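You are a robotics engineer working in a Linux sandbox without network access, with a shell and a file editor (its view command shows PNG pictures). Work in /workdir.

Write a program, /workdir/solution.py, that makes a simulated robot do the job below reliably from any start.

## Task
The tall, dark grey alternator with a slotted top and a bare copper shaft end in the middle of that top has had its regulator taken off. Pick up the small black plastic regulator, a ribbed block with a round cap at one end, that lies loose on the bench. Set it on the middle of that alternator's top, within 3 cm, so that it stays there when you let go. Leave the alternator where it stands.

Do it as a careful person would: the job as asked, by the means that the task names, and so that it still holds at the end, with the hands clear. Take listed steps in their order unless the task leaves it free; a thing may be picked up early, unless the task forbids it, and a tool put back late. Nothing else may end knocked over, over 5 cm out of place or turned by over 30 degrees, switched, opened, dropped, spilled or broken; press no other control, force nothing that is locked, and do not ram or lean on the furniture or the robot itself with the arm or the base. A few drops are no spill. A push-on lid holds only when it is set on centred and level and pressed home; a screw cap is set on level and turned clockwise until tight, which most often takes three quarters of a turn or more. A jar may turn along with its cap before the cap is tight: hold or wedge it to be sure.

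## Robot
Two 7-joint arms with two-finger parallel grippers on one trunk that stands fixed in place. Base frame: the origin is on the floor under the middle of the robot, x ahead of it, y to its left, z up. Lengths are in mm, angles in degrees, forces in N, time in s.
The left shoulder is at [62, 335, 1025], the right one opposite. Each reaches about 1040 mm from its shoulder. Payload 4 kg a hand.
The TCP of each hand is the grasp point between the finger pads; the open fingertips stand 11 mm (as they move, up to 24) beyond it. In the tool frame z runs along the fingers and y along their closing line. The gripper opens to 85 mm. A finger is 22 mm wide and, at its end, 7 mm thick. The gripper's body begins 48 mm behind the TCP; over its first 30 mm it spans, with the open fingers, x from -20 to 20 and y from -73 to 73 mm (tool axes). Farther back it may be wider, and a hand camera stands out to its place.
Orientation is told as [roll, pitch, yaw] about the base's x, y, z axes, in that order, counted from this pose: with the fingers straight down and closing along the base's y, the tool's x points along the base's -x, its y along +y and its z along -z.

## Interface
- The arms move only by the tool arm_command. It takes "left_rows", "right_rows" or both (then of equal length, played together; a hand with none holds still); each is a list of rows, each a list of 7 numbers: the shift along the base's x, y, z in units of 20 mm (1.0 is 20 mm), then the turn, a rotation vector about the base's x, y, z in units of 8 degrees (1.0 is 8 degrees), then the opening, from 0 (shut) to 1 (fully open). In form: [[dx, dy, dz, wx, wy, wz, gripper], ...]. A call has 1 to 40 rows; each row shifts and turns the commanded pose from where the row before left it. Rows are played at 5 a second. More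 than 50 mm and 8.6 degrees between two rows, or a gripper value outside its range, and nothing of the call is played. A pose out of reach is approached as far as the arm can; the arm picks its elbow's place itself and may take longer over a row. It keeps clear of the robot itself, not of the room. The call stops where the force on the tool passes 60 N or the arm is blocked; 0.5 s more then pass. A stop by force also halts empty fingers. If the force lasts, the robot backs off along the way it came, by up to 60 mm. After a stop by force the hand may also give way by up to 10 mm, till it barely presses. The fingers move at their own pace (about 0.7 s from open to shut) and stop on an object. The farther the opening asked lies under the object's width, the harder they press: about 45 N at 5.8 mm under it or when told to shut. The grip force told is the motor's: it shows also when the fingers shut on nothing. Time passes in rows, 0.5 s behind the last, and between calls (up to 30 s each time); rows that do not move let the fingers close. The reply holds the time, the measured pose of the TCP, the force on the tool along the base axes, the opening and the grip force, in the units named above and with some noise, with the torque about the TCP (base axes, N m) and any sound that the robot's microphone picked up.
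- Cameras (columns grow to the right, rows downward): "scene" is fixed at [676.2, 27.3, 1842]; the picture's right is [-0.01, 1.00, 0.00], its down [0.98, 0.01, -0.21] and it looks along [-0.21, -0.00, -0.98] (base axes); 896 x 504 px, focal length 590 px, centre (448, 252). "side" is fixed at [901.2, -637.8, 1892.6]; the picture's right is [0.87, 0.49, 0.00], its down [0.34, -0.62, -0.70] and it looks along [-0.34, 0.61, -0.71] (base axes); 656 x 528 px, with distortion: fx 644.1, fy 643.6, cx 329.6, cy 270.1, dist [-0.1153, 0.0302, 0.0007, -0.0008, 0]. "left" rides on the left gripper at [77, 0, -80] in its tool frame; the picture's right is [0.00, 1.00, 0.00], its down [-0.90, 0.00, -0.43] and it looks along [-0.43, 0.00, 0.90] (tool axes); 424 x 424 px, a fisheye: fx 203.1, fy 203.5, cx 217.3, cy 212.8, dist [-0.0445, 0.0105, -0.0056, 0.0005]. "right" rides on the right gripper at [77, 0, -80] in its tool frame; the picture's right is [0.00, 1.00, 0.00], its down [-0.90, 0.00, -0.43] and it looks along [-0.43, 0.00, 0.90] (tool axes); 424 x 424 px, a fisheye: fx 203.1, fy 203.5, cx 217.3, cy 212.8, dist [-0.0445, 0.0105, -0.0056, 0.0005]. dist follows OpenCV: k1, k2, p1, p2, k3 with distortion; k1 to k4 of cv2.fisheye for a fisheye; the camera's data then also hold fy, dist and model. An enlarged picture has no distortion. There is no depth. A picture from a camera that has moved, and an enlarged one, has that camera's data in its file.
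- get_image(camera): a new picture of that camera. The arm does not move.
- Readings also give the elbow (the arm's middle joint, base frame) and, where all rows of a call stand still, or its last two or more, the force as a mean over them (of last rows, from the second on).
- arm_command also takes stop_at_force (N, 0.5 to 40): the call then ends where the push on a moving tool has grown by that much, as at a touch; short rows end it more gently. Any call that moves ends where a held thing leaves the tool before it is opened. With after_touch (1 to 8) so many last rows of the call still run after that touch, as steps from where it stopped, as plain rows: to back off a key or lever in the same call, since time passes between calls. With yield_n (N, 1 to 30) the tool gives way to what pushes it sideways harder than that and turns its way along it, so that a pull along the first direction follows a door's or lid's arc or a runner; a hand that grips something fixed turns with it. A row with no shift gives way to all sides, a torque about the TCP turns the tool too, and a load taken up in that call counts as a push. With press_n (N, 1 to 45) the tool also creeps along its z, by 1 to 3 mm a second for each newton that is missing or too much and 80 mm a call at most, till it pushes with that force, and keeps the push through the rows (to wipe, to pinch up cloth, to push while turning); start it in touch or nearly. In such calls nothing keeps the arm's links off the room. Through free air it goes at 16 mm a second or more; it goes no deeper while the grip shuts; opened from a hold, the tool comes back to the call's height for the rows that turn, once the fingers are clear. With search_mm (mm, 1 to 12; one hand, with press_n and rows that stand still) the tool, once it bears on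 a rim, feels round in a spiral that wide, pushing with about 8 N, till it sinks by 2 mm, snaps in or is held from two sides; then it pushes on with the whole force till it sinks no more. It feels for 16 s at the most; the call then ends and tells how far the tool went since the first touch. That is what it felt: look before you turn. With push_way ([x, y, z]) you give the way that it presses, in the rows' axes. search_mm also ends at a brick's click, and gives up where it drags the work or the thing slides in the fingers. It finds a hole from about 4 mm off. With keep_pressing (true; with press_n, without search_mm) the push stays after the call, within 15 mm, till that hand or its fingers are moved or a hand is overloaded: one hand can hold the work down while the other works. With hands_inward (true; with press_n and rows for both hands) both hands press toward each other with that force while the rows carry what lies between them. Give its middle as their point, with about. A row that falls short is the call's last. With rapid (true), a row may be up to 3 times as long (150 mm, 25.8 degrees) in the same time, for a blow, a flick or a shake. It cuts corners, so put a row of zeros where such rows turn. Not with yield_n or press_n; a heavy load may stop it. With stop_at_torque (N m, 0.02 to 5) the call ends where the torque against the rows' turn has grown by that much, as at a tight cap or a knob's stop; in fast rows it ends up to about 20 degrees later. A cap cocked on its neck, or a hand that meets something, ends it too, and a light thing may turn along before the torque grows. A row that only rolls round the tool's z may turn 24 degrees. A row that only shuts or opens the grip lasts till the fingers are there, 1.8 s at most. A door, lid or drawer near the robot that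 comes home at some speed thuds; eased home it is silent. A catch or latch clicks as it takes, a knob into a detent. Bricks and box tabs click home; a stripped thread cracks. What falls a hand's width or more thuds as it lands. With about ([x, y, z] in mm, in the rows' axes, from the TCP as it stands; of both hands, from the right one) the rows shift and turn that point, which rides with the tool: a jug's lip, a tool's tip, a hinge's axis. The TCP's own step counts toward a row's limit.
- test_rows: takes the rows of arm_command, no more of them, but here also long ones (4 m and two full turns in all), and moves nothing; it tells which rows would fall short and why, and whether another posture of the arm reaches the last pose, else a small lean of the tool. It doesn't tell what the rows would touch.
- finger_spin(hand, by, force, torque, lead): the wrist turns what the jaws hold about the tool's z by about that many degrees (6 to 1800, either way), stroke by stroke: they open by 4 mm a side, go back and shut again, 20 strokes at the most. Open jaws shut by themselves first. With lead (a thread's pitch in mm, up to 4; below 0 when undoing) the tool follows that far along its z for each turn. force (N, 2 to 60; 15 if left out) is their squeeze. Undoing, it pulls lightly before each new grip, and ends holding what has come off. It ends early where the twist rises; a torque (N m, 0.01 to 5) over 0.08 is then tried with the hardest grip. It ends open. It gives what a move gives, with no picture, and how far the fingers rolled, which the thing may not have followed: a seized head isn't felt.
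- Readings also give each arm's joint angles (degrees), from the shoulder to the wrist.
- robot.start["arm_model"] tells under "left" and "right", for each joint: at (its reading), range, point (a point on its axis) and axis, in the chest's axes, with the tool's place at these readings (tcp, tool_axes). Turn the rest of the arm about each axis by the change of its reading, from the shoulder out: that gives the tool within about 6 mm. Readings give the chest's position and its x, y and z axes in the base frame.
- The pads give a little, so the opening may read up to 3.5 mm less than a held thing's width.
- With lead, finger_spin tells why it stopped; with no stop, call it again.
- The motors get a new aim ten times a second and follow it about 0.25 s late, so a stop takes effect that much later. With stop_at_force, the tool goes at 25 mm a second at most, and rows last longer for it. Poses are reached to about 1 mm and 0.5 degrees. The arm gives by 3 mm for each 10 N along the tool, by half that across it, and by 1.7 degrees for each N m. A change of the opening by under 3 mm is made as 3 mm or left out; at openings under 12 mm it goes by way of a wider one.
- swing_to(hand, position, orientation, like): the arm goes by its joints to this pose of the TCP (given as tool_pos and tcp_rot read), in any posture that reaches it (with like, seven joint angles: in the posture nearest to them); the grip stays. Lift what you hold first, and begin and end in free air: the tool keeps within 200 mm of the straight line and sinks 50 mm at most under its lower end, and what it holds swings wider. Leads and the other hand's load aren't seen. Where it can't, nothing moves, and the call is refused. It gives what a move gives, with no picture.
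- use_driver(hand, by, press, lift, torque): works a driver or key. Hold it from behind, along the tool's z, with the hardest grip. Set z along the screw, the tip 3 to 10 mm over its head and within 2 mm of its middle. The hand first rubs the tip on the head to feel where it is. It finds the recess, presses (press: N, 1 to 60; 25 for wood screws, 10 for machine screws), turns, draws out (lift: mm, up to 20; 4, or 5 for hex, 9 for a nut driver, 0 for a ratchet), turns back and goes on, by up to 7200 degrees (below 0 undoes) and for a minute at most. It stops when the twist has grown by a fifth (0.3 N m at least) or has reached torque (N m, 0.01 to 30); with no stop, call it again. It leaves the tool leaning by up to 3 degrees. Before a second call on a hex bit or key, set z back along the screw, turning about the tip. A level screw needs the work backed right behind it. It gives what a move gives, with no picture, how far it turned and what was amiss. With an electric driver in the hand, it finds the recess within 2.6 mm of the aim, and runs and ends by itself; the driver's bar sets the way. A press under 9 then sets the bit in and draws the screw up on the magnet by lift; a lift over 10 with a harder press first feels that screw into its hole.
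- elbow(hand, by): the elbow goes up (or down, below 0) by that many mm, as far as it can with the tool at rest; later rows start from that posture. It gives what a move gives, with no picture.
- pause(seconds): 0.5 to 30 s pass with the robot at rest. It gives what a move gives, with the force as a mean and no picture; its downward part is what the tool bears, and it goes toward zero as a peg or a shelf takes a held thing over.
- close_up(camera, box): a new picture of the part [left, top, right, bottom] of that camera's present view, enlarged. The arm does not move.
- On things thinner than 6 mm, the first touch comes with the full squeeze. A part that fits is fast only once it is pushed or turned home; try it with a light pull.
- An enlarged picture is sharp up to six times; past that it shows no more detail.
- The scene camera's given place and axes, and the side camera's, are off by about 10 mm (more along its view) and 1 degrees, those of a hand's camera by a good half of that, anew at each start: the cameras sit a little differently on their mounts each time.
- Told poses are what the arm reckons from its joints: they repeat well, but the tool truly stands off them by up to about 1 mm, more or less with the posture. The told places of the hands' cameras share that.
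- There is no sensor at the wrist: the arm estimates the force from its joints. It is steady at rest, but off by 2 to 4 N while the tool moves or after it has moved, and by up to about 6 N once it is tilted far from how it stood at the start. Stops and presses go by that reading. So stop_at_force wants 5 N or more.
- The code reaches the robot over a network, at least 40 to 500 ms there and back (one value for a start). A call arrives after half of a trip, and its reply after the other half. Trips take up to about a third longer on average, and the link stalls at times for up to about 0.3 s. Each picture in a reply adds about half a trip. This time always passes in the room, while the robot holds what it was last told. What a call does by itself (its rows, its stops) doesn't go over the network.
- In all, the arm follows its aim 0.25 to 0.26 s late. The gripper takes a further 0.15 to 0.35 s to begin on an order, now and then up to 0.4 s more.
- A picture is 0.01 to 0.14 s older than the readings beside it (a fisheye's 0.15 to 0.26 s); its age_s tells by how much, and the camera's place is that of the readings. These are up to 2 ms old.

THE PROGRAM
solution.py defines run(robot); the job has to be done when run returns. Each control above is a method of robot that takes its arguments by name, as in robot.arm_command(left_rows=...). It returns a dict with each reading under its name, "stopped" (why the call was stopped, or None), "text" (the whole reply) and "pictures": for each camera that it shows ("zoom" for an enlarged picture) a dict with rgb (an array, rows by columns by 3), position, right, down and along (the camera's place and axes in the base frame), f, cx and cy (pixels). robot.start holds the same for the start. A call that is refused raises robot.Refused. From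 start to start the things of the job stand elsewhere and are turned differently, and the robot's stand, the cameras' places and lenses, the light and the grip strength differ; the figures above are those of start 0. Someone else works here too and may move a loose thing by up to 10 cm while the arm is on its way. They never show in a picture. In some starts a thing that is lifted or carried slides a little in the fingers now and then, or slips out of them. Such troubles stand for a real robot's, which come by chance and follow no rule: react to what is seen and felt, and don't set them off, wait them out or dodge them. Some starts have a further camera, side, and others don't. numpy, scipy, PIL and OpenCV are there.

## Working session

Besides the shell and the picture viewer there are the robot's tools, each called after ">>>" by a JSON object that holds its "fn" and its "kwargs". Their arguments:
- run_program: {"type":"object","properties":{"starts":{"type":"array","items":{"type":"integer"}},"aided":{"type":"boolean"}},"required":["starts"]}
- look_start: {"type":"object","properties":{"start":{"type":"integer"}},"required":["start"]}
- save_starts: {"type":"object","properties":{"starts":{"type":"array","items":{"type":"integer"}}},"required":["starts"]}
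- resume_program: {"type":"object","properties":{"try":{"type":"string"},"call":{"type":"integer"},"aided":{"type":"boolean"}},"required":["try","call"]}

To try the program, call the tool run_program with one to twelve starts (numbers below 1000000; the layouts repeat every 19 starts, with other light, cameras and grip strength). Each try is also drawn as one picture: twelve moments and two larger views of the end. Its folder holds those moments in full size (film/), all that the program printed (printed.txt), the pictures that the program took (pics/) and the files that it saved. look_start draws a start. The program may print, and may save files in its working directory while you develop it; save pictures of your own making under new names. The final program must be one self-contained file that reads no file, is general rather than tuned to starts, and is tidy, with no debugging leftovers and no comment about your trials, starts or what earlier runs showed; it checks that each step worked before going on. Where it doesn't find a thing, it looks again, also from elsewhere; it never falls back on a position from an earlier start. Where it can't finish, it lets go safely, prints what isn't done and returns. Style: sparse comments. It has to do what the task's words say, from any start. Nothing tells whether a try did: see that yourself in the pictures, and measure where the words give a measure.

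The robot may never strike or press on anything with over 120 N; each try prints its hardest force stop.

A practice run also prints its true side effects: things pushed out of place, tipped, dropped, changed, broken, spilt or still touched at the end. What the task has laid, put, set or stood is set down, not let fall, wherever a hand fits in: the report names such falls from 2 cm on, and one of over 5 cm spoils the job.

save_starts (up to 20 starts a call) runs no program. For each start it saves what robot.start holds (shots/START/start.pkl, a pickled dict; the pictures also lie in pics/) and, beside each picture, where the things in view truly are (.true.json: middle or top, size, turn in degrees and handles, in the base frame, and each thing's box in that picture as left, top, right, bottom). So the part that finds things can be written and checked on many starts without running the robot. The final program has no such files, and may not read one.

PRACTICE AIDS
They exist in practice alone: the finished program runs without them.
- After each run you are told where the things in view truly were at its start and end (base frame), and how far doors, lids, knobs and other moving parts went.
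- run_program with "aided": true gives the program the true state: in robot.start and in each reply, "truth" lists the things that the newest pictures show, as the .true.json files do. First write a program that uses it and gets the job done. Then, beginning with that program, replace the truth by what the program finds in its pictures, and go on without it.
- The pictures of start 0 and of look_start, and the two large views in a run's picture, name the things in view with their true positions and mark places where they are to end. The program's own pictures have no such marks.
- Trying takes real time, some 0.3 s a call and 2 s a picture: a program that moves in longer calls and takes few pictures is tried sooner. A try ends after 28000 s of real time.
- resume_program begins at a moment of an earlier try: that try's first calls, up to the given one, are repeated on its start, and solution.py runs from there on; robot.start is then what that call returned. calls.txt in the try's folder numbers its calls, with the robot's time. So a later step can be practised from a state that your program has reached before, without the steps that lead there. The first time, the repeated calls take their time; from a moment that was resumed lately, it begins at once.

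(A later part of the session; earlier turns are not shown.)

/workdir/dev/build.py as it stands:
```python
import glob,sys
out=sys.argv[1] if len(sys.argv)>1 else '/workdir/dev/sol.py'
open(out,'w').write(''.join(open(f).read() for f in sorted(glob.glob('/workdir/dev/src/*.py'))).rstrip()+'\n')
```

```bash
cd /workdir; cat dev/src/4_*.py dev/src/5_*.py
```

```text
# The two parts, and how their edges are fitted to pictures

class Model:
    """Prisms that are hollow (shine -1), dark (0), grey (1) or bright metal (2), before a ground of a given shine."""

    def __init__(self, parts, ground=1.6):
        self.parts, self.ground = parts, ground
        edges = [edge for part in parts for edge in part.edges]
        pieces = [along(a, b, 2.0) for a, b in edges]
        self.points = np.vstack(pieces)
        self.ways = np.repeat([unit(b - a) for a, b in edges], [len(p) for p in pieces], axis=0)

    def seen(self, eye, points):
        rays = unit(points - eye)
        depths, normals = zip(*(part.hit(eye, rays) for part in self.parts))
        first, each = np.argmin(depths, 0), np.arange(len(rays))
        depth = np.minimum(np.array(depths)[first, each], 1e4)
        shine = np.where(depth < 1e4, np.array([part.shine for part in self.parts])[first], self.ground)
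        return depth, np.array(normals)[first, each], shine

    def edges(self, T, view):
        """Visible edge points, the way across each toward its brighter side, and how sure that is."""
        eye = apply(inv(T), view.eye[None])[0]
        across = unit(np.cross(self.points - eye, self.ways))
        (d0, n0, s0), (d1, n1, s1) = (self.seen(eye, self.points + k * across) for k in (-0.1, 0.1))
        sure = np.abs(s1 - s0) > 0.5
        sharp = sure | (np.abs(d1 - d0) > 2) | ((n0 * n1).sum(1) < 0.8)
        keep = sharp & (np.abs(np.minimum(d0, d1) - norm(self.points - eye, axis=1)) < 1.5)
        keep &= view.at(view.free, apply(T, self.points)) > 0.9
        return self.points[keep], (across * np.where(s1 < s0, -1, 1)[:, None])[keep], sure[keep]

    def contrast(self, T, tries, view, reach):
        """How well the picture's light and dark agree, that far either side of the edges, for poses near T."""
        points, across, sure = self.edges(T, view)
        if sure.sum() < 30:
            return np.zeros(tries.shape[:-2])
        pixel = 1 / view.scale(T[:3, 3])
        reach = max(reach, pixel)
        image = blurred(view.log, 0.4 * reach / pixel)
        dark, light = (view.at(image, apply(tries, (points + k * across)[sure]), np.nan) for k in (-reach, reach))
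        return np.nan_to_num(np.tanh((light - dark) / 0.3)).mean(-1)

    def score(self, T, views):
        return float(np.mean([self.contrast(T, T, view, 1.0) for view in views]))

    def evidence(self, T, views):
        """Like score, but a sum over the edges: it tells between poses that show different ones."""
        return sum(self.edges(T, view)[2].sum() * (self.contrast(T, T, view, 1.0) - 0.2) for view in views)

    def steps(self, T, view, coarse):
        """For each edge point: how a change of pose moves it, and the steps in brightness found across it."""
        points, across, sure = self.edges(T, view)
        scale = view.scale(T[:3, 3])
        size = max(1 / scale, 0.3 * coarse)
        line = np.arange(-7, 7.1, 0.5) * size
        probes = apply(T, points[:, None] + line[:, None] * across[:, None])
        profile = view.at(blurred(view.grey, 0.6 * size * scale), probes, np.nan)
        slope = np.nan_to_num(profile[:, 2:] - profile[:, :-2]) / (np.nan_to_num(profile).mean(1, keepdims=True) + 20)
        slope = np.where(sure[:, None], np.maximum(slope, 0), 0.5 * np.abs(slope))
        a, b, c = slope[:, :-2], slope[:, 1:-1], slope[:, 2:]
        place = line[2:-2] + 0.25 * size * np.clip((c - a) / np.maximum(2 * b - a - c, 1e-6), -1, 1)
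        strength = ((b > a) & (b >= c)) * b ** 2 / (b ** 2 + 0.05 ** 2) * np.where(sure, 1, 0.5)[:, None]
        moves = np.hstack([across, np.radians(np.cross(points, across))])
        return moves, place, strength, np.full(len(points), size)

    def fit(self, T, views, spread, stages=(3, 2, 1, 1)):
        """The pose near T that suits the pictures. Spread: six ways in which T may be off, in its own axes."""
        gone, prior = np.zeros(6), inv(spread.T @ spread)
        for coarse in stages:
            moves, place, strength, size = (np.concatenate(c) for c in zip(*(self.steps(T, v, coarse) for v in views)))
            x = np.zeros(6)
            for slack in np.geomspace(3, 1, 8):
                pull = strength * np.exp(-0.5 * ((place - (moves @ x)[:, None]) / (slack * size[:, None])) ** 2)
                aim = (pull * place).sum(1) / (pull.sum(1) + 1e-9)
                weighed = moves.T * (pull.sum(1) / (pull.sum(1) + 0.3) / (4 * size) ** 2)
                x = np.linalg.solve(weighed @ moves + prior, weighed @ aim - prior @ gone)
            gone += x
            T = T @ pose(x[:3], x[3:])
        return T

    def search(self, T, views, spread):
        """Like fit, but from several likely poses. Returns the best one and its score."""
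        off = rng.uniform(-1.5, 1.5, (1500, 6)) @ spread
        tries = T @ pose(off[:, :3], off[:, 3:])
        order = np.argsort(-sum(self.contrast(T, tries, view, 2.5) for view in views))
        found = [self.fit(start, views, spread) for start in (T, *tries[order[:3]])]
        scores = [self.score(each, views) for each in found]
        best = np.argmax(np.add(scores, [0.02, 0, 0, 0]))
        return found[best], scores[best]


def pin(radius, azimuth, size, lo, hi, shine=0, sides=10):
    return Prism(disc(*polar(radius, azimuth)[:2], size, sides), lo, hi, shine=shine)


# The regulator's origin is under its middle; y points to the cap.
CAP = Prism(disc(0, 28.7, 14.5, 24), 0, 28)
BODY = Prism([(19.2, -1.2), (21.2, -15.4), (12.2, -31.5), (-12.2, -31.5), (-21.2, -15.4), (-19.2, -1.2)], 0, 15)
REGULATOR = Model([
    CAP, BODY, Prism(rect(-9.3, 9.3, -43.2, -30), 3, 14.6), Prism(rect(-19, 19, 4.4, 13.5), 0, 2),
    Prism([(-10, 0), (10, 0), (10, 19.8), (8, 22.4), (-8, 22.4), (-10, 19.8)], -6.3, 14.1, axis=1),
    Prism(rect(-11.6, 11.6, -22.5, -6.3), 14, 16.8, shine=1),
    *(Prism(rect(x - 0.6, x + 0.6, -21.8, -6.3), 16, 19.2) for x in np.arange(-2, 3) * 4.6),
    *(Prism(rect(x - 1.3, x + 1.3, -1.2, 10.6), 21.5, 22.7, shine=2) for x in (-5.1, 5.1)),
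    *(Prism(disc(x, 9, 5.9, 12), 0, 2, shine=2) for x in (-24, 24)),
    *(Prism(disc(x, 9, 3.1, 10), -0.05, 2.05, shine=1) for x in (-24, 24)),
    Prism(disc(0, 28.7, 11, 20), -0.05, 1, shine=-1), Prism(rect(-8, 8, -43.25, -42), 4.3, 13.3, shine=-1)])
REGULATOR_ON_DARK = Model(REGULATOR.parts, 0.3)

# The alternator's origin is on its shaft end; x points to the middle of the rectifier plate.
HEIGHT = 143.0
DIODES = [(33.2, a) for a in (17, 51, 84.5, -17, -51, -84.5)]
BOLTS = [(44.7, a) for a in (98, -32.6, -98)]
STUD = (38.2, 35)
ALTERNATOR = Model([
    pin(0, 0, 65, -120, -42, sides=32), pin(0, 0, 58.3, -50, -24.2, sides=32),
    pin(0, 0, 6.8, -3, 0, sides=12), pin(0, 0, 7.6, -20, -1.4, 2, 12),
    pin(0, 0, 13.6, -30, -23.8, 2, 16), pin(0, 0, 12, -30, -23.6, 0, 16),
    *(pin(*place, 3.7, -9.3, -8.3, 2) for place in DIODES), *(pin(*place, 3.3, -8.2, -7.2, 2) for place in BOLTS),
    *(pin(30.5, a, 5.8, -15.4, -14.4, 2) for a in (-129.5, 129.5)), *(pin(30.5, a, 2.9, -15, -14.2) for a in (-129.5, 129.5)),
    pin(*STUD, 3.3, -3, 9, 2)])


# Finding the parts

STANDING, LYING, LOOSE = map(np.diag, [[2, 2, 0.7, 0.01, 0.01, 1.5], [5, 5, 1.5, 0.5, 0.5, 8], [4, 4, 4, 6, 6, 6]])


def peaks(score, apart, count):
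    places = np.argwhere((score == ndimage.maximum_filter(score, apart)) & (score > 0))
    return places[np.argsort(-score[tuple(places.T)])[:count]]


def best_views(room, views, point, count):
    return sorted((v for v in views if room.shows(v, point)), key=lambda v: norm(v.eye - point))[:count]


def dark_with_copper(T, views):
    """Whether the top at T is darker than the bench, and its shaft redder than that top."""
    top, shaft = apply(T, polar(45, np.arange(120, 241, 4), -24)), apply(T, polar(7.5, np.arange(0, 360, 15), -6))
    dark, red = [], []
    for view in views:
        grey, copper = np.median(view.at(view.rgb, top), axis=0) + 1, view.at(view.rgb, shaft) + 1.0
        dark.append(grey.mean() / np.percentile(view.grey[view.free > 0], 90))
        red.append(np.percentile(copper[:, 0] / copper[:, 2], 75) * grey[2] / grey[0])
    return np.median(dark) < 0.8 and np.median(red) > 1.1


def find_alternator(room, views, last):
    """The tall round top that shows the rectifier's pattern about a copper shaft, or None."""
    near = best_views(room, views, last[:3, 3] + 20 * UP, 6) if last is not None else []
    if len(near) > 1:
        T, score = ALTERNATOR.search(last, near, STANDING)
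        if score > 0.18:
            return T
    tops = room.tops()
    radius = room.CELL * norm(np.indices((51, 51)) - 25, axis=0)
    inner, outer = radius < 50, (radius > 80) & (radius < 100)
    plateau = (cv2.filter2D((np.abs(tops - HEIGHT + 17) < 24).astype("f4"), -1, inner / inner.sum())
               - cv2.filter2D((tops > HEIGHT - 40).astype("f4"), -1, outer / outer.sum()))
    spots = np.array([polar(*place, -8) for place in DIODES + BOLTS])
    offsets = np.stack(np.meshgrid(*[np.arange(-21, 22, 3)] * 2, [-4, 0, 4]), -1).reshape(-1, 1, 3)
    found = []
    for cell in peaks(blurred(plateau, 2) - 0.3, 25, 6):
        middle = np.r_[room.corner[:2] + (cell + 0.5) * room.CELL, room.bench + HEIGHT]
        near = best_views(room, views, middle, 6)
        if len(near) < 2:
            continue
        tries = (pose(middle + offsets[:, 0])[:, None] @ turn("z", np.arange(0, 360, 5.0))).reshape(-1, 4, 4)
        points, shine = apply(tries, spots), 0
        for view in near:
            k = view.scale(middle)
            shine += np.tanh(view.at(blurred(view.log, 2.5 * k) - blurred(view.log, 6 * k), points) / 0.3).mean(1)
        T = ALTERNATOR.fit(tries[shine.argmax()], near, np.diag([4, 4, 4, 0.01, 0.01, 4]), (1, 1, 1))
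        if dark_with_copper(T, near):
            found.append((ALTERNATOR.score(T, near), T))
    score, T = max(found, key=lambda f: f[0], default=(0, None))
    return T if score > 0.25 else None


REGULATOR_SKIN = skin(REGULATOR.parts, 2.5)
RESTS = [shifted(T, -apply(T, REGULATOR_SKIN)[:, 2].min() * UP) for T in (np.eye(4), turn("x", 12.5) @ turn("y", 180))]


def middle(part):
    return apply(part, 14 * UP[None])[..., 0, :]


def tilt(T):
    return np.degrees(np.arccos(np.clip(T[..., 2, 2], -1, 1)))


def fit_regulator(T, views, spread):
    """The regulator's pose near T, before a light or a dark ground, and a score that is sure from 1 on."""
    (on_light, light), (on_dark, dark) = (model.search(T, views, spread) for model in (REGULATOR, REGULATOR_ON_DARK))
    return (on_light, light / 0.4) if light / 0.4 > dark / 0.5 else (on_dark, dark / 0.5)


def fit_held(held, view):
    """The regulator's pose in the fingers, where it may have swung about their pads or slid down them, or None."""
    pads, was = pose([0, 0, fingertip(view.width) - 8]), view.tool @ held
    point, axes = (inv(held) @ pads)[:3, 3], held[:3, :3]
    spread = np.diag([2.5, 1, 2.5, 3, 7, 3]) @ np.block([[axes, 0 * axes], [np.radians(np.cross(point, axes)), axes]])
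    slides = pose(np.outer([0, 7, 14, 21], -unit(view.tool[2, :3] * [1, 0, 1])))
    swings = pads @ turn("y", np.array([-20, 20, -40, 40])) @ inv(pads)
    found = [fit_regulator(view.tool @ change @ held, [view], spread) for change in (*slides, *swings)]
    T, score = max(found, key=lambda f: f[1] - norm(turn_between(was, f[0])) / 60 - norm(middle(f[0]) - middle(was)) / 150)
    return inv(view.tool) @ T if score > 1 else None


def sits_alike(held, views):
    """Whether the held regulator shows the same pattern at the same place in both pictures."""
    points = rng.uniform([-22, -44, 0], [22, 44, 28], (30000, 3))
    points = apply(held, points[gap(REGULATOR.parts, points) < -2])
    points = points[np.all([v.at(v.free, apply(v.tool, points)) > 0.9 for v in views], axis=0)]
    scales = [v.scale((v.tool @ held)[:3, 3]) for v in views]
    patterns = [v.at(blurred(v.log, 0.4 * k) - blurred(v.log, 2 * k), apply(v.tool, points)) for v, k in zip(views, scales)]
    return np.corrcoef(patterns)[0, 1] > 0.88


def footprint(T, cell, size=55):
    image = np.zeros((size, size), "u1")
    for part in REGULATOR.parts:
        if not part.shine:
            corners = apply(T, part.corners)[:, 1::-1] / cell + size // 2
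            cv2.fillConvexPoly(image, cv2.convexHull(np.round(8 * corners).astype("i4")), 1, shift=3)
    return image


def regulator_guesses(room, views, count):
    """Places and yaws at which the bench, seen from above, has a dark patch of the regulator's shape."""
    cell = 2.5
    xs, ys = np.arange(400, 1050, cell), np.arange(-400, 650, cell)
    points = grid(xs, ys, room.bench + 12)
    seen = np.array([v.at(np.where(v.free > 0, v.log - np.percentile(v.log, 90), np.nan).astype("f4"), points, np.nan)
                     for v in views])
    known = np.isfinite(seen).sum(0)
    light = np.take_along_axis(np.sort(seen, axis=0), (0.75 * known).astype(int)[None], 0)[0]
    light = cv2.morphologyEx(np.clip(np.nan_to_num(light, nan=-0.3), -0.6, 0.1), cv2.MORPH_OPEN, np.ones((5, 5)))
    poses = turn("z", np.arange(0, 360, 10.0))
    scores = []
    for T in poses:
        inner = footprint(T, cell)
        outer = cv2.dilate(inner, cv2.getStructuringElement(cv2.MORPH_ELLIPSE, (9, 9))) - inner
        inner, outer = inner / inner.sum() / 2, outer / outer.sum() / 2
        spread = cv2.filter2D(light ** 2, -1, outer + inner) - cv2.filter2D(light, -1, outer + inner) ** 2
        scores.append(cv2.filter2D(light, -1, outer - inner) / np.sqrt(np.abs(spread) + 0.1 ** 2))
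    scores = np.array(scores)
    return [shifted(poses[scores[:, i, j].argmax()], [xs[i], ys[j], room.bench]) for i, j in peaks(scores.max(0), 15, count)]


def likely_places(room, views):
    """Poses at which the regulator may lie, the likeliest first."""
    found = []
    for guess in regulator_guesses(room, views, 4):
        near = best_views(room, views, middle(guess), 4)
        if near:
            fits = [REGULATOR.search(guess @ turn("z", yaw) @ rest, near, LYING) for rest in RESTS for yaw in (0, 180)]
            found.append(max(fits, key=lambda f: f[1]))
    return [T for T, score in sorted(found, key=lambda f: -f[1]) if score > 0.3]


def new_lumps(room, was_free, near):
    """Poses along the long axes of lumps in cells that were free; large ones near that point first."""
    cells = room.faces & was_free
    points, found = room.points(cells), []
    for cell in peaks(ndimage.gaussian_filter(cells.astype("f4"), 4) - 0.01, 15, 12):
        centre = room.corner + (cell + 0.5) * room.CELL
        for _ in range(3):
            lump = points[norm(points - centre, axis=1) < 50]
            centre = lump.mean(0)
        way = np.linalg.eigh(np.cov(lump.T))[1][:, 2]
        across = unit(np.cross(way, UP))
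        T = frame(centre - 5 * UP, across, way, np.cross(across, way)) @ pose(-14 * UP)
        found.append((min(len(lump), 200) - norm((centre - near)[:2]) / 2, T))
    return [T for size, T in sorted(found, key=lambda f: -f[0])[:3] if size > 0]


def identify(guess, views, bench):
    """The regulator's pose near the guess, from enlarged pictures, or None. It may lie flat or lean on something."""
    centre, yaw = middle(guess), np.degrees(np.arctan2(guess[1, 1], guess[0, 1]))
    flat = pose([*centre[:2], bench]) @ turn("z", [yaw - 90, yaw + 90])
    fits = [REGULATOR.search(T @ rest, views, LYING) for T in flat for rest in RESTS]
    T, score = max(fits, key=lambda f: REGULATOR.evidence(f[0], views))
    if score > 0.6:
        return T
    about = pose(14 * UP)
    rolled = guess @ about @ turn("y", np.arange(0, 360, 30))[:, None] @ turn("z", [0, 180]) @ inv(about)
    fits = [(model, *model.search(T, views, 1.7 * LOOSE))
            for T in (T, *rolled.reshape(-1, 4, 4)) for model in (REGULATOR, REGULATOR_ON_DARK)]
    evidence, T = max(((model.evidence(T, views), T) for model, T, score in fits if score > 0.36),
                      key=lambda f: f[0], default=(0, None))
    return T if evidence > 45 * len(views) else None
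```

```bash
cd /workdir; cat dev/src/6_*.py
```

```text
# Planning

# What the fingers can hold, its axes, its width along x, and the limits of their turn, slant, pitch, shift and rise.
HOLDS = [(BODY, np.eye(4), 42, (40, 4, 180, 12, 8)), (CAP, np.eye(4), 29, (50, 22, 180, 16, 14)),
         (Prism(rect(-9.3, 9.3, -43, -36), 3, 14), np.eye(4), 19, (6, 8, 180, 20, 8)),
         (Prism(rect(0, 28, 18, 39), -10, 10), turn("y", -90), 28, (2, 2, 180, 8, 12)),
         (Prism(rect(0, 19.2, -22, -6), -10, 10), turn("y", -90), 19, (2, 2, 180, 14, 12))]
OUTLINE = Prism(rect(-30, 30, -43, 43), 0, 28)
MARKS = np.array([(x, y, z) for x, y, z in [(5, 0, 23), (5, 10, 23), (8, -8, 19), (8, -21, 19), (24, 9, 2), (7, -42, 15)]
                  for x in (x, -x)], float)
BALANCE = np.array([0.0, -2.0, 0.0])
SEAT = np.array([2.5, 0.0, 0.0])
TOP_SOLIDS = [pin(0, 0, 66, -HEIGHT, -26, sides=24), pin(0, 0, 54, -30, -7, sides=24), pin(*STUD, 4, -8, 9)]
SPARES = (22, 18, 14, 10)
RELEASE, STAND_OFF, LIFT, HOVER, SAG = 14.0, 55.0, 8.0, 36.0, 18.0
TIGHTEST = -9.0


@functools.cache
def hand_points(width):
    return np.vstack([skin(HAND, 16), skin(fingers(width)[:2], 6), skin(fingers(width)[2:], 11)])


def backed(T, by):
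    return T @ pose([0, 0, -by])


def legs(path, step, angle):
    """The poses along a path, no farther apart than that."""
    poses = []
    for A, B in zip(path, path[1:]):
        n = int(max(norm(B[:3, 3] - A[:3, 3]) / step, norm(turn_between(A, B)) / angle)) + 1
        poses.append(between(A, B, np.arange(1, n + 1) / n))
    return np.concatenate(poses)


def in_sight(held, width):
    """How well the camera sees the bright marks of the regulator, held in these ways."""
    eye = CAMERA[:3, 3]
    rays = apply(held, MARKS) - eye
    ways = unit(rays).reshape(-1, 3)
    free = np.min([prism.hit(eye, ways)[0] for prism in fingers(width) + HAND[:1]], axis=0) > norm(rays, axis=-1).ravel()
    free &= ways @ CAMERA[:3, 2] > 0.72
    facing = -(unit(rays[:, 0]) * held[:, :3, 2]).sum(1)
    return free.reshape(rays.shape[:2]).mean(1) * np.clip(facing / 0.6, 0.3, 1)


def holding(part, hold, choices):
    """Tool poses and merits of grasps: turn, slant, pitch, shift, rise and spin in each row of choices."""
    prism, axes, width, _ = hold
    part, shell = part @ axes, apply(inv(axes), REGULATOR_SKIN)
    angle, slant, pitch, shift, rise, spin = choices.T
    foot, height = np.split(prism.corners, 2)[0], np.ptp(prism.corners[:, 2])
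    extent = polar(1, angle) @ foot.T
    sides = softmax(np.stack([-extent, extent], 1), axis=2) @ foot
    lines = (sides[:, :, None] + np.outer(np.arange(1, height), UP)).reshape(len(choices), -1, 3)
    tools = part @ pose(sides.mean(1) + height / 2 * UP) @ turn("z", angle - 90) @ turn("x", 180 + slant) @ turn("y", pitch)
    tips = np.array([(x, side * (w / 2 + y), fingertip(w)) for x in (-11, 11) for y in (0, 8)
                     for side in (-1, 1) for w in (width, width + SPARES[0])])
    corners = apply(tools, tips)
    lowest = np.take_along_axis(corners, corners[..., 2:].argmin(1)[:, None], 1)[:, 0] - tools[:, :3, 3]
    level = unit(np.cross(tools[:, :3, 1], UP))
    upward = np.cross(level, tools[:, :3, 1])
    floor = max(apply(part, prism.corners)[:, 2].min(), apply(part, shell)[:, 2].min() + 3.5)
    lift = (floor + np.abs(rise) - corners[..., 2].min(1)) / upward[:, 2]
    tools = shifted(tools, level * (shift - (lowest * level).sum(1))[:, None] + upward * lift[:, None]) @ turn("z", spin)

    local, tip = inv(tools) @ part, fingertip(width)
    x, _, z = np.moveaxis(apply(local, lines), -1, 0)
    cover = np.clip(np.minimum(11 - np.abs(x), tip - z) / 5, 0, 1).reshape(len(choices), 2, -1).sum(2).min(1)
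    depth = np.where(np.abs(x) < 9, tip - z, 0).reshape(len(choices), 2, -1).max(2).min(1)
    good = (cover >= 4) & (tools[:, 2, 2] < -0.35)
    rest = thinned(shell[gap([prism], shell) > 0.5], 3)
    for points in (rest[::10], rest):
        x, y, z = np.moveaxis(apply(local[good], points), -1, 0)
        swept = (np.abs(x) < 12.5) & (z < tip + 2) & (np.abs(y) > width / 2 + 0.7)
        good[good] = ~(swept | ((z < -38) & (np.abs(x) < 25))).any(1)
    merit = (np.minimum(cover, 12) + np.minimum(depth, 20) - np.abs(slant)) / 2 - np.abs(angle) / 15 + 8 * (prism is BODY)
    return tools, np.where(good, merit, -np.inf)


class Limb:
    """What the left arm can reach."""

    def __init__(self, shoulder):
        self.shoulder = shoulder

    def posture(self, T):
        """With the elbow up: wrist, elbow, the wrist's bend and the last joint's angle."""
        upper, lower = 421.0, 314.0
        wrist = apply(T, WRIST[None])[..., 0, :]
        span, way = norm(wrist - self.shoulder, axis=-1, keepdims=True), unit(wrist - self.shoulder)
        out = (span ** 2 + upper ** 2 - lower ** 2) / (2 * span)
        elbow = self.shoulder + way * out + unit(UP - way * way[..., 2:]) * np.sqrt(np.maximum(upper ** 2 - out ** 2, 0))
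        x, y, z = np.einsum("...i,...ij->j...", unit(wrist - elbow), T[..., :3, :3])
        return wrist, elbow, np.degrees(np.arccos(z)), -np.degrees(np.arctan2(y, x))

    def reach(self, T):
        """How far the arm is from its limits and from flipping its wrist over; below 0 it is past them."""
        wrist, elbow, bend, roll = self.posture(T)
        hinge, way = unit(np.cross(elbow - self.shoulder, wrist - elbow)), T[..., :3, 2]
        aside, down = (way * hinge).sum(-1), (way * np.cross(hinge, unit(wrist - elbow))).sum(-1)
        flip = np.degrees(np.hypot(aside, np.maximum(down, 0)))
        return np.min([724 - norm(wrist - self.shoulder, axis=-1), 113 - bend, flip - 15, 165 - np.abs(roll)], axis=0)


class Planner(Limb):
    def __init__(self, room, shoulder):
        super().__init__(shoulder)
        self.room = room

    def slack(self, T, body):
        """The room that is left about the body's points and the forearm, beyond what they need."""
        points, need = apply(T, body), np.clip(0.1 * norm(body, axis=1), 4, 12)
        wrist, elbow, _, _ = self.posture(T)
        forearm = wrist[..., None, :] + np.linspace(0.1, 1, 10)[:, None] * (elbow - wrist)[..., None, :]
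        bench = 4 * (points[..., 2] - self.room.bench - need + 2)
        return np.minimum(np.minimum(self.room.gap(points) - need, bench).min(-1), self.room.gap(forearm).min(-1) - 60)

    def route(self, start, goal, body, part=None, load=None):
        """A short path with room about it, found by nudging two stops on the way. Returns it and its least room."""
        twist = self.posture(goal)[3] - self.posture(start)[3]
        angle = abs(twist) + norm(turn_between(start, goal @ turn("z", -twist)))

        def judged(stops):
            stops = np.vstack([np.zeros(4), np.clip(stops, [-300, -300, -300, 0], [300, 300, 300, 100]), [0, 0, 0, 100]])
            stops[:, :3] += np.outer(stops[:, 3] / 100, goal[:3, 3] - start[:3, 3])
            steps = np.vstack([np.linspace(a, b, int(max(norm(b[:3] - a[:3]) / 12, abs(b[3] - a[3]) * angle / 400)) + 2)[1:]
                               for a, b in zip(stops, stops[1:])])
            path = twisted(start, goal, twist, steps[:, 3] / 100)
            path[:, :3, 3] = start[:3, 3] + steps[:, :3]
            left = np.minimum(self.slack(path, body), 3 * self.reach(path))
            if part is not None:
                left = np.minimum(left, gap([OUTLINE], apply(inv(part) @ path, body)).min(-1))
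            if load is not None:
                sag = np.clip(path[:, 2, 3] - start[2, 3], 0, SAG)
                left = np.minimum(left, self.slack(shifted(path, -np.outer(sag, UP)), load))
            length = norm(np.diff(stops[:, :3], axis=0), axis=1).sum()
            narrow = np.maximum(12 - left, 0) ** 2 / 8 + np.maximum(30 - left, 0) / 30
            return length / 10 + len(path) / 2 + narrow.sum() + 20 * max(-left.min(), 0), path, left.min()

        firsts = [np.array([[*(-a * start[:3, 2] + b * UP), 0], [*(-a * goal[:3, 2] + b * UP), 100]])
                  for a, b in ((0, 0), (60, 0), (130, 0), (220, 0), (0, 80), (130, 80))]
        (cost, path, left), stops = min(((judged(s), s) for s in firsts), key=lambda j: j[0][0])
        for size in np.repeat(np.geomspace(60, 8, 20), 8):
            trial = stops + rng.normal(0, size, (2, 4)) * (rng.random((2, 4)) < 0.5)
            result = judged(trial)
            if result[0] < cost:
                (cost, path, left), stops = result, trial
        return path, left

    def risen(self, tool, body):
        """The tool, lifted straight up as far as it keeps its room."""
        poses = shifted(tool, np.outer(np.arange(LIFT, 130, 6), UP))
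        left = np.minimum(self.slack(poses, body), self.reach(poses))
        return poses[max(np.cumprod(left >= min(left[0], 8)).sum() - 1, 0)]

    def placing(self, alternator, held, width, tool, margin=1.0):
        """The tool pose that sets the held regulator level on the shaft, and its merit.

        With less margin it needs less room and sight, and keeps nearer to the given pose.
        """
        now = inv(alternator) @ tool @ held
        yaws = np.degrees(np.arctan2(now[1, 0], now[0, 0])) + np.arange(0, 360, 4.0)
        seated = pose(SEAT) @ turn("z", yaws) @ pose(-BALANCE)
        tools = alternator @ seated @ inv(held)
        stud = polar(*STUD, np.arange(0, 10, 3.0))
        part = gap(REGULATOR.parts, apply(inv(seated), stud)).min(-1) - 4
        jaws = gap(fingers(width) + fingers(width + RELEASE), apply(inv(tools) @ alternator, stud)).min(-1) - 4
        reach = np.min([self.reach(T) for T in (tools, shifted(tools, HOVER * UP), backed(tools, STAND_OFF))], axis=0)
        slack = self.slack(shifted(tools, 10 * UP), hand_points(round(width)))
        clear, sight = np.minimum(part, jaws), in_sight(held[None], width)
        swing = np.maximum(np.abs(self.posture(tools)[3] - self.posture(tool)[3]), norm(turn_between(tool, tools), axis=1))
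        merit = np.minimum(clear, 8) + 4 * np.abs(np.sin(np.radians(yaws))) + np.minimum(reach, 10) / 3
        merit -= swing / (3 + 22 * margin)
        merit[(reach < 4 * margin) | (clear < 0.3 + 2 * margin) | (slack < 0) | (sight < 0.2 + 0.15 * margin)] = -np.inf
        return tools[merit.argmax()], merit.max()

    def open_place(self, start):
        """A place on the bench near the start, with room about it and over it."""
        places = start * [1, 1, 0] + grid(*[np.arange(-300, 301, 8.0)] * 2, self.room.bench).reshape(-1, 3)
        low, high = (self.room.gap(places + h * UP) for h in (10, 160))
        merit = np.minimum(np.minimum(low - 50, self.room.inset(places) - 70), 10) + np.minimum(high, 100) / 4
        merit -= norm(places - start, axis=1) / 25 + np.maximum(norm(places - self.shoulder, axis=1) - 720, 0) / 3
        return places[merit.argmax()]

    def free_at(self, tools, width, spare, lift):
        """The least room about the hand, shut at these poses and over them, open there and behind them."""
        states = [(shifted(tools, by * UP), hand_points(round(width))) for by in (0, lift)]
        states += [(backed(tools, by), hand_points(round(width + spare))) for by in np.linspace(0, STAND_OFF, 4)]
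        slack = np.where(np.min([self.reach(T) for T, _ in states], axis=0) > 0, 0, -np.inf)
        for step in (12, 1):
            good = np.flatnonzero(slack > TIGHTEST)
            for some in np.array_split(good, len(good) // (100 * step) + 1):
                slack[some] = np.min([self.slack(T[some], body[::step]) for T, body in states], axis=0)
        return slack

    def opening(self, tool, width):
        """The widest opening that costs this grasp none of the room that it needs."""
        slack = np.array([self.free_at(tool[None], width, spare, 0)[0] for spare in SPARES])
        return width + SPARES[np.argmax(slack >= min(slack.max() - 0.3, 4))]

    def righting(self, place, held, width, tool, count):
        """The tool pose that sets the held regulator on the bench there, as upright as can be, and its merit."""
        tools = leaning(*rng.uniform([90, 0, -180], [270, 88, 180], (count, 3)).T)
        tools = tools[np.argsort(tilt(tools @ held))[:count // 5]]
        points = apply(tools @ held, REGULATOR_SKIN[::6])
        tools[:, :3, 3] = place - np.c_[points.mean(1)[:, :2], points[..., 2].min(1)]
        slack = self.free_at(tools, width, RELEASE, HOVER)
        twist = np.abs(self.posture(tools)[3] - self.posture(tool)[3])
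        merit = np.where(slack > -2, np.minimum(slack, 6) - np.maximum(tilt(tools @ held), 10) / 2 - twist / 60, -np.inf)
        return tools[merit.argmax()], merit.max()

    def picks(self, part, alternator, roll, failed):
        """Grasps and their widths, the best first. Those like one that has failed come late."""
        leans, home = np.arange(60), np.degrees(np.arctan2(*(self.shoulder - alternator[:3, 3])[1::-1]))
        wrists = apply(shifted(leaning(home, leans, 0), alternator[:3, 3] + 45 * UP), WRIST[None])[:, 0]
        least_lean = (norm(wrists - self.shoulder, axis=1) > 690).sum()

        def judged(choices):
            tools, merit = holding(part, hold, choices)
            good = np.isfinite(merit) & (self.reach(tools) > 0)
            tools, merit, choices = tools[good], merit[good], choices[good]
            slack, held = self.free_at(tools, width, SPARES[-1], LIFT / 2), inv(tools) @ part
            # Once the regulator is level, the hand must lean enough to reach the top, and not lie too flat.
            lean, sight = 180 - tilt(held), in_sight(held, width)
            too_flat = np.maximum(lean - np.where(held[:, 0, 2] > 0, 80, 60), 0)
            unfit = np.maximum(least_lean - lean, 0) + 50 * np.maximum(0.5 - sight, 0) + too_flat
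            merit += np.interp(slack, [-50, -2, 0, 2, 10], [-270, -30, 0, 6, 14]) + np.minimum(self.reach(tools), 10) / 4
            merit += 10 * sight - np.minimum(unfit, 15) - too_flat / 2
            merit -= 10 * tools[:, 2, 2] + np.abs(self.posture(tools)[3] - roll) / 60
            for T in failed:
                merit -= 15 * (norm(tools[:, :3, 3] - T[:3, 3], axis=1) + norm(turn_between(T, tools), axis=1) < 30)
            return merit, choices, tools, slack

        found, place = [], self.open_place(middle(part))
        for hold, spin in itertools.product(HOLDS, (0, 180)):
            width, limits = hold[2], np.array(hold[3])
            batches = (np.c_[rng.uniform(-1, 1, (5000, 5)) * limits, np.full(5000, spin)] for _ in range(6))
            merit, choices, tools, slack = (np.concatenate(column) for column in zip(*map(judged, batches)))
            for size in np.geomspace(0.2, 0.02, 9) if len(merit) else ():
                best = choices[np.argsort(-merit)[:30]]
                more = rng.choice(best, 600)
                nudges = size * rng.normal(size=(len(more), 5)) * [40, 30, 60, 20, 20]
                more[:, :5] = np.clip(more[:, :5] + nudges, -limits, limits)
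                merit, choices, tools, slack = judged(np.vstack([best, more]))
            for i in [i for i in np.argsort(-merit) if slack[i] > TIGHTEST][:40:20]:
                held = inv(tools[i]) @ part
                onward = self.placing(alternator, held, width, tools[i])[1]
                if not np.isfinite(onward):
                    onward = self.righting(place, held, width, tools[i], 2000)[1]
                found.append((merit[i] + onward, tools[i], width))
        return [pick[1:] for pick in sorted(found, key=lambda pick: -pick[0]) if np.isfinite(pick[0])]
```

```bash
cd /workdir; cat dev/src/7_*.py; cat dev/debug.py dev/mk.sh
```

```text
# The arm

def tool_pose(reply, hand):
    T = pose(reply[hand + "_tool_pos"])
    T[:3, :3] = Rotation.from_euler("xyz", reply[hand + "_tcp_rot"], degrees=True).as_matrix()
    return T @ turn("y", 180)


def rows(poses, opening):
    shifts, turns = np.diff(poses[:, :3, 3], axis=0), turn_between(poses[:-1], poses[1:])
    return np.c_[shifts / 20, turns / 8, np.full(len(shifts), opening / OPEN)].tolist()


def near(A, B, distance, angle):
    return norm(A[:3, 3] - B[:3, 3]) < distance and norm(turn_between(A, B)) < angle


class Arm(Limb):
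    """The left arm and its camera."""

    def __init__(self, robot):
        super().__init__(np.add(robot.start["arm_model"]["left"]["point"][1], robot.start["chest position"]))
        self.robot, self.opening, self.offset = robot, OPEN, np.eye(4)
        self.lens = View(robot.start["pictures"]["left"], OPEN)
        self.read(robot.start)

    def read(self, reply):
        self.tool, self.width = tool_pose(reply, "left"), reply["left_grip_width"]
        self.elbow, self.joints, self.stopped = reply["left_elbow"], reply["left_joint angles"], reply.get("stopped")

    def play(self, path, step, **guard):
        """Follows the path with the elbow up. Returns whether it got to the end."""
        poses = legs([self.tool, *path], step, 6)
        for i in range(0, len(poses), 15):
            stretch = np.array([self.tool, *legs([self.tool, *poses[i:i + 15]], step + 5, 8)])
            self.read(self.robot.arm_command(left_rows=rows(stretch, self.opening), **guard))
            if self.stopped or not near(self.tool, stretch[-1], 25, 15):
                return False
            sag = self.posture(self.tool)[1][2] - self.elbow[2]
            if sag > 20:
                self.read(self.robot.elbow(hand="left", by=float(sag)))
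        return True

    def glide(self, goal):
        """Goes straight through free air, turning the way that keeps the last joint in its range."""
        twist = self.posture(goal)[3] - self.joints[6]
        self.play(twisted(self.tool, goal, twist, np.linspace(0, 1, int(abs(twist) / 90) + 2)[1:]), 40)
        if self.stopped:
            raise Trouble("the hand was stopped while looking round")

    def unflip(self):
        """Swings the wrist back if it has flipped over."""
        q = self.joints
        if q[5] < 0:
            angles = Rotation.from_matrix((self.tool @ turn("y", 180))[:3, :3]).as_euler("xyz", degrees=True)
            self.read(self.robot.swing_to(hand="left", position=self.tool[:3, 3].tolist(), orientation=angles.tolist(),
                                          like=[*q[:4], q[4] % 360 - 180, -q[5], q[6] % 360 - 180]))

    def move(self, path, force=15):
        for way, tolerance in ((path, 1.5), (path[-1:], 3)):
            if not self.play(way, 20, stop_at_force=force):
                raise Trouble("the hand was stopped on its way")
            if near(self.tool, path[-1], tolerance, tolerance / 2):
                return
        raise Trouble("the hand fell short")

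    def lower(self, T):
        """Sinks slowly to a little under T, or till it meets something."""
        self.play([shifted(T, -11 * UP)], 2, stop_at_force=5)

    def reaches(self, path):
        poses = np.array([self.tool, *path[::-1][::len(path) // 40 + 1][::-1]])
        return "short" not in self.robot.test_rows(left_rows=rows(poses, self.opening))["text"]

    def wait(self, count=2):
        self.read(self.robot.arm_command(left_rows=[[0.0] * 6 + [self.opening / OPEN]] * count))

    def jaws(self, opening):
        self.opening = min(opening, OPEN)
        self.wait(6)

    def look(self, held):
        self.wait()
        return View(self.robot.get_image(camera="left")["pictures"]["left"], self.width, held, self.offset)

    def look_at(self, points):
        """An enlarged picture that shows these points, as far as they lie near the camera's axis."""
        self.wait()
        off = self.lens.pixels(apply(inv(self.tool @ CAMERA), points)) - self.lens.centre
        uv = self.lens.centre + unit(off) * np.minimum(norm(off, axis=1, keepdims=True), 155)
        half = max(np.ptp(uv, axis=0).max() / 2 + 6, 36)
        low = np.clip((uv.min(0) + uv.max(0)) / 2, half, len(self.lens.grey) - half) - half
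        reply = self.robot.close_up(camera="left", box=[int(x) for x in (*low, *(low + 2 * half))])
        return View(reply["pictures"]["zoom"], self.width, None, self.offset)


# The job

# The camera's place and the tool's azimuth, lean and spin.
SURVEY = np.array([shifted(leaning(azimuth, lean, spin) @ pose(-CAMERA[:3, 3]), place) for *place, azimuth, lean, spin in [
    (520, -20, 1260, 170, 28, 0), (500, 60, 1240, 185, 33, 0), (520, 160, 1270, 180, 20, 0),
    (530, 260, 1240, 172, 33, -20), (600, 60, 1290, 180, 25, -60), (600, -30, 1290, 160, 25, -100),
    (620, 160, 1320, 180, 12, -140), (650, -40, 1320, 150, 32, -180), (690, 60, 1320, 160, 30, -180),
    (710, 160, 1320, 180, 30, -180), (710, 260, 1320, 200, 28, -200), (610, 260, 1300, 180, 20, -260)]])
SURVEY_SHIFTS = 2 * [(0, 0, 0), (0, 20, 0), (0, 60, 10), (-20, -40, 10), (-10, 80, 20), (-50, 0, 20)]
PARKED = [330, -330, 1200]


class Job:
    """Part is the regulator's pose where it lies, held its pose in the tool's frame; either may be None.

    Close holds the enlarged pictures from which that pose is known.
    """

    def __init__(self, robot):
        self.arm = Arm(robot)
        self.planner = self.alternator = self.part = self.held = self.was_free = self.last_known = None
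        self.close, self.failed = [], []

    def load(self):
        return None if self.held is None else apply(self.held, REGULATOR_SKIN[::6])

    def body(self):
        hand = hand_points(round(self.arm.width))
        return hand if self.held is None else np.vstack([hand, self.load()])

    def travel(self, goal):
        start, body = self.arm.tool, self.body()
        path, left = self.planner.route(start, goal, body, self.part, self.load())
        if left < min(TIGHTEST, self.planner.slack(start, body) - 3):
            raise Trouble("there is no free way for the hand")
        self.arm.move(path)

    def withdraw(self):
        """Goes up to a near one of the survey's poses, by a free way or else by the freest."""
        arm, routes = self.arm, []
        goals = SURVEY[arm.reach(SURVEY) > 0]
        far = np.abs(arm.posture(goals)[3] - arm.posture(arm.tool)[3]) + norm(goals[:, :3, 3] - arm.tool[:3, 3], axis=1)
        for goal in goals[np.argsort(far)[:4]]:
            routes.append(self.planner.route(arm.tool, goal, self.body(), self.part, self.load()))
            if routes[-1][1] > 0:
                break
        arm.move(max(routes, key=lambda route: route[1])[0])
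        arm.unflip()

    def survey(self, shift):
        arm, views = self.arm, []
        if self.planner:
            self.withdraw()
        if self.held is None:
            arm.opening = OPEN
        for stop in shifted(SURVEY, shift):
            arm.glide(stop)
            views.append(arm.look(self.held))
        arm.offset, points = calibrate(views)
        room = Room(views, points[:, 2])
        self.planner, self.part = Planner(room, arm.shoulder), None
        alternator = find_alternator(room, views, self.alternator)
        if alternator is None:
            raise Trouble("the alternator was not found")
        self.alternator = alternator
        if self.held is None:
            self.locate(room, views)
        room.replace(alternator, [pin(0, 0, 72, -26, 25, sides=24)], 0, TOP_SOLIDS)

    def locate(self, room, views):
        """Looks closely at the likely places, each from two of the survey's poses, till the regulator is known."""
        guesses = likely_places(room, views)
        if self.was_free is not None:
            guesses[1:1] = new_lumps(room, self.was_free, self.last_known)
        for guess in guesses:
            point, self.close = middle(guess), []
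            fit = [v for v in best_views(room, views, point, 12)
                   if unit(point - v.eye) @ v.pose[:3, 2] > 0.78 and self.arm.reach(v.tool) > 0]
            for view in fit[:1] + [v for v in fit if unit(point - v.eye) @ unit(point - fit[0].eye) < 0.97][:1]:
                self.travel(view.tool)
                self.close.append(self.arm.look_at(point + polar(55, np.arange(0, 360, 45))))
            self.part = identify(guess, self.close, room.bench) if self.close else None
            if self.part is not None:
                room.replace(self.part, REGULATOR.parts, 10)
                self.was_free, self.last_known = room.distance > 5, middle(self.part)
                return
        raise Trouble("the regulator was not found")

    def follow(self, spread, least=0.45):
        """Looks for the regulator where it was last. Returns how it has moved."""
        last, view = self.part, self.arm.look_at(apply(self.part, OUTLINE.corners))
        part, score = fit_regulator(last, [view], spread)
        aside = np.cross(middle(part) - middle(last), unit(middle(last) - view.eye))
        still = norm(aside) < 3.5 and near(part, last, 8, 4)
        if score < (least if still else 1):
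            self.part = None
            raise Trouble("the regulator is no longer where it was")
        self.close = [*self.close[-2:], view] if still else [view]
        self.part = max((fit_regulator(T, self.close, spread / 2) for T in (part, last)), key=lambda f: f[1])[0]
        return self.part @ inv(last)

    def approach(self):
        """Brings the open hand before the regulator. Returns the grasp and the width to be held."""
        arm, planner = self.arm, self.planner
        for grasp, width in planner.picks(self.part, self.alternator, arm.posture(arm.tool)[3], self.failed):
            opening = planner.opening(grasp, width)
            path, left = planner.route(arm.tool, backed(grasp, STAND_OFF), hand_points(opening), self.part)
            if left > TIGHTEST and arm.reaches([*path, grasp, shifted(grasp, LIFT * UP)]):
                arm.jaws(opening)
                arm.move(path)
                return grasp, width
        raise Trouble("there is no room to grasp the regulator")

    def pick(self):
        arm = self.arm
        for _ in range(4):
            planned, width = self.approach()
            grasp = self.follow(LYING) @ planned
            if near(grasp, planned, 6, 6):
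                break
        else:
            raise Trouble("the regulator does not lie still")
        opening = arm.opening
        try:
            arm.move([backed(grasp, STAND_OFF - 10), grasp], 10)
            if not near(self.follow(LYING / 2) @ grasp, grasp, 5, 6):
                raise Trouble("the regulator has moved")
            arm.jaws(0)
            if abs(arm.width - width) > 4:
                raise Trouble("the fingers missed the regulator")
        except Trouble:
            self.failed.append(grasp)
            arm.jaws(opening)
            arm.play([backed(arm.tool, STAND_OFF)], 20, stop_at_force=15)
            raise
        self.held, self.part, self.close = inv(arm.tool) @ self.part, None, []
        arm.play([self.planner.risen(arm.tool, self.body())], 20, stop_at_force=12)
        if arm.width < width - 8:
            raise Trouble("the regulator slipped from the fingers")

    def measure(self, afresh=True):
        """Looks how the regulator sits in the fingers. Returns whether it was seen there."""
        view = self.arm.look_at(apply(self.arm.tool @ self.held, OUTLINE.corners))
        if self.arm.width < 8:
            raise Trouble("the regulator slipped from the fingers")
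        alike = bool(self.close) and sits_alike(self.held, [*self.close, view])
        held = fit_held(self.held, view) if afresh or not alike else None
        if held is not None:
            self.held, self.close = held, [view]
        return alike or held is not None

    def sight_alternator(self):
        view = self.arm.look_at(apply(self.alternator, polar(55, np.arange(0, 360, 30), -15)))
        view.hide(view.tool @ self.held, REGULATOR.parts)
        if ALTERNATOR.edges(self.alternator, view)[2].sum() > 80:
            alternator, score = ALTERNATOR.search(self.alternator, [view], STANDING)
            if score < 0.2:
                raise Trouble("the alternator is no longer where it was")
            self.alternator = alternator

    def seat(self, margin):
        """The tool pose at which the regulator sits on the shaft, or None."""
        tool, merit = self.planner.placing(self.alternator, self.held, self.arm.width, self.arm.tool, margin)
        return tool if np.isfinite(merit) else None

    def balanced(self):
        part = inv(self.alternator) @ self.arm.tool @ self.held
        off = apply(part, BALANCE[None])[0] - SEAT
        return norm(off[:2]) < 3 and -8 < off[2] < 5 and tilt(part) < 10

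    def release(self):
        arm = self.arm
        self.part, self.held, self.close, self.last_known = arm.tool @ self.held, None, [], arm.tool[:3, 3]
        arm.jaws(arm.width + RELEASE)
        arm.move([backed(arm.tool, STAND_OFF)])

    def place(self):
        """Lowers the regulator till it touches the shaft, and lets go once it is seen in balance there."""
        arm, seat = self.arm, self.seat(0.6)
        for _ in range(6):
            if seat is None:
                break
            hover = shifted(seat, HOVER * UP)
            if near(arm.tool, hover, 22, 18):
                arm.move([hover])
                arm.lower(seat)
                if self.measure(afresh=False) and self.balanced():
                    return self.release()
                arm.move([hover])
            else:
                self.travel(hover)
            if not self.measure():
                break
            self.sight_alternator()
            seat = self.seat(0)
        self.put_down()
        raise Trouble("the regulator had to be set down for a new grasp")

    def put_down(self):
        arm = self.arm
        place = self.planner.open_place(arm.tool[:3, 3])
        tool, merit = self.planner.righting(place, self.held, arm.width, arm.tool, 12000)
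        if not np.isfinite(merit):
            raise Trouble("there is no room to set the regulator down")
        self.travel(shifted(tool, HOVER * UP))
        arm.lower(tool)
        self.release()

    def off_middle(self):
        part = inv(self.alternator) @ self.part
        return norm(middle(part)[:2]) if abs(middle(part)[2] - 10) < 15 and tilt(part) < 40 else np.inf

    def check(self):
        self.follow(LOOSE)
        self.withdraw()
        self.follow(LOOSE, 0.9)
        if self.off_middle() > 22:
            raise Trouble("the regulator lies off the middle")

    def feel(self):
        """Notes whether the regulator has left the fingers."""
        if self.held is not None:
            self.arm.wait(5)
            if self.arm.width < 8:
                self.held, self.last_known = None, self.arm.tool[:3, 3]


def run(robot):
    right = tool_pose(robot.start, "right")
    robot.arm_command(right_rows=rows(shifted(right, np.linspace(0, PARKED - right[:3, 3], 12)), OPEN))
    job = Job(robot)
    for shift in SURVEY_SHIFTS:
        try:
            job.survey(shift)
            if job.held is None and job.off_middle() > 22:
                job.pick()
            if job.held is not None:
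                job.place()
            job.check()
            print(f"Done: the regulator rests on the alternator, {job.off_middle():.0f} mm from the middle.")
            return
        except Exception as trouble:
            print(f"Not yet: {trouble}.")
            job.feel()
    try:
        if job.held is not None:
            job.put_down()
        if job.planner:
            job.withdraw()
    except Exception as trouble:
        print(f"The hand is not clear: {trouble}.")
    print("Not done: the regulator is not known to rest on the middle of the alternator.")


# ---- development hooks ----
import pickle, sys, time, traceback
np.set_printoptions(precision=1, suppress=True, linewidth=200)
LOG = {}
def say(*a):
    print(*a, file=LOG['f'], flush=True)
def brief(T):
    return f"{T[:3,3]} rpy {Rotation.from_matrix(T[:3,:3]).as_euler('xyz', degrees=True)}"
def leanof(T):
    z = -T[:3, 2]
    return f"{T[:3,3]} lean {np.degrees(np.arccos(z[2])):.0f} az {np.degrees(np.arctan2(z[1],z[0]))%360:.0f} {'flip' if T[2,0]>0 else 'low'}"
class Spy:
    def __init__(s, robot):
        s.robot, s.start, s.Refused, s.data = robot, robot.start, robot.Refused, []
        if 'left' not in s.start.get('pictures', {}): s.start = dict(s.start, pictures=robot.get_image(camera='left')['pictures'])
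        s.truth = {t['name']: t for t in robot.start.get('truth', [])}
    def __getattr__(s, name):
        def call(**k):
            r = getattr(s.robot, name)(**k)
            s.data.append(pickle.dumps((name, k, r)))
            open('calls.bin', 'ab').write(s.data[-1]); s.data[-1] = None
            tr = {t['name']: t for t in r.get('truth', [])}
            s.truth.update(tr)
            reg = tr.get('spare regulator')
            reg = f" | reg {reg['centre']} yaw {reg['yaw']} tilt {reg['tilt']}" if reg else ''
            n = len(s.data)
            if name == 'arm_command' and 'left_rows' in k:
                rows_ = np.array(k['left_rows'])
                if np.abs(rows_[:, :6]).max() > 0 or len(rows_) > 2:
                    say(f"#{n} {r['clock']}s {len(rows_)}rows g{k.get('stop_at_force')} {leanof(tool_pose(r,'left'))} q567 {[round(q) for q in r['left_joint angles'][4:]]} F{r['left_ft_force']} w{r['left_grip_width']}{reg}", (r['stopped'] or '')[:150], 'REACH' if 'reach' in r['text'] else '', [l for l in r['text'].split('\n') if 'sound' in l or 'hear' in l] or '')
            elif name == 'test_rows':
                say(f"#{n} test", r['text'][:200])
            elif name == 'elbow':
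                say(f"#{n} elbow {k['by']:.0f} -> {r['left_elbow']}")
            elif name == 'close_up':
                say(f"#{n} zoom{reg}")
            return r
        return call
def traced(owner, name, show):
    space = globals() if owner is None else None
    f = space[name] if space else getattr(owner, name)
    def g(*a, **k):
        t = time.process_time()
        out = f(*a, **k)
        text = show(out, *a)
        if text is not None:
            say(f"   {name} ({time.process_time()-t:.1f}s) {text}")
        return out
    space.__setitem__(name, g) if space else setattr(owner, name, g)
def _search(o, m, T, views, spread):
    if views[0].bend is not None or m is not ALTERNATOR: return None
    LOG['looks'].append((len(LOG['spy'].data), False, T, o, views[0].width, inv(views[0].told) @ views[0].pose))
    return f"alt score {o[1]:.2f} {brief(o[0])}"
traced(Model, 'search', _search)
def _err(T):
    t = LOG['spy'].truth.get('spare regulator', dict(centre=0, tilt=0, yaw=0))
    return f"err {middle(T) - t['centre']} tilt {tilt(T):.0f}/{t['tilt']} yaw {np.degrees(np.arctan2(T[1,0],T[0,0])):.0f}/{t['yaw']}"
def _fit(o, T, views, spread):
    if views[0].bend is not None or np.abs(spread[3:, :3]).max() > 0: return None
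    n = len(LOG['spy'].data); v = views[-1]
    LOG['looks'].append((n, True, T, o, v.width, inv(v.told) @ v.pose))
    return f"#{n} {len(views)}v score {o[1]:.2f} {_err(o[0])}"
traced(None, 'fit_regulator', _fit)
def _held(o, held, v):
    n = len(LOG['spy'].data)
    LOG['looks'].append((n, True, v.tool @ held, (v.tool @ (held if o is None else o), 0), v.width, inv(v.told) @ v.pose))
    if o is None: return f"#{n} none"
    T = v.tool @ o
    return f"#{n} scores {REGULATOR.score(T,[v]):.2f} {REGULATOR_ON_DARK.score(T,[v]):.2f} sight {in_sight(o[None], v.width)[0]:.2f} {_err(T)}"
traced(None, 'fit_held', _held)
traced(None, 'sits_alike', lambda o, *a: str(o))
traced(None, 'calibrate', lambda o, v: brief(o[0]))
traced(None, 'find_alternator', lambda o, r, v, l: f"bench {r.bench:.1f} " + ('none' if o is None else brief(o)) + f" true {LOG['spy'].truth.get('dirty alternator', {}).get('centre')}")
traced(None, 'likely_places', lambda o, *a: ' '.join(f'{middle(T)}/{tilt(T):.0f}' for T in o))
traced(None, 'new_lumps', lambda o, *a: ' '.join(f'{middle(T)}/{tilt(T):.0f}' for T in o))
traced(None, 'identify', lambda o, g, v, b: f'#{len(LOG["spy"].data)} {len(v)} views ' + (f'score {REGULATOR.score(o, v):.2f} {REGULATOR_ON_DARK.score(o, v):.2f} ' if o is not None else '') + ('none' if o is None else f"{middle(o)} tilt {tilt(o):.0f}") + f" true {[LOG['spy'].truth.get('spare regulator', {}).get(k) for k in ('centre', 'yaw', 'tilt')]}")
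traced(Planner, 'picks', lambda o, P, *a: f"{len(o)}" + ''.join(f"\n      w{p[1]} {leanof(p[0])} roll {P.posture(p[0])[3]:.0f} slack {P.free_at(p[0][None], p[1], 10, 4)[0]:.1f} open {P.opening(p[0], p[1])}" for p in o[:3]))
traced(Planner, 'righting', lambda o, P, pl, held, w, t, n: None if n < 5000 else f"{leanof(o[0])} merit {o[1]:.0f} tilt {tilt(o[0] @ held):.0f}")
traced(Planner, 'route', lambda o, *a: f"{len(o[0])} poses left {o[1]:.1f}")
traced(Job, 'seat', lambda o, *a: 'none' if o is None else leanof(o))
traced(Job, 'balanced', lambda o, *a: str(o))
_run = run
def run(robot):
    global print
    print = lambda *a, _p=print, **k: (_p(*a, **k), k or say('>>', *a, '' if isinstance(sys.exception(), (Trouble, type(None))) else traceback.format_exc()))[0]
    LOG.update(f=open('log.txt', 'w'), spy=Spy(robot), looks=[])
    try:
        _run(LOG['spy'])
    finally:
        f = open('calls.bin', 'rb'); calls = [pickle.load(f) for _ in LOG['spy'].data]; __import__('os').remove('calls.bin')
        pickle.dump(dict(start=robot.start, calls=calls, looks=LOG['looks']), open('data.pkl', 'wb'))
cd /workdir; python3 dev/build.py solution.py; [ "$1" = clean ] || cat dev/debug.py >> solution.py; python3 -c "import ast;ast.parse(open('/workdir/solution.py').read())"
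```

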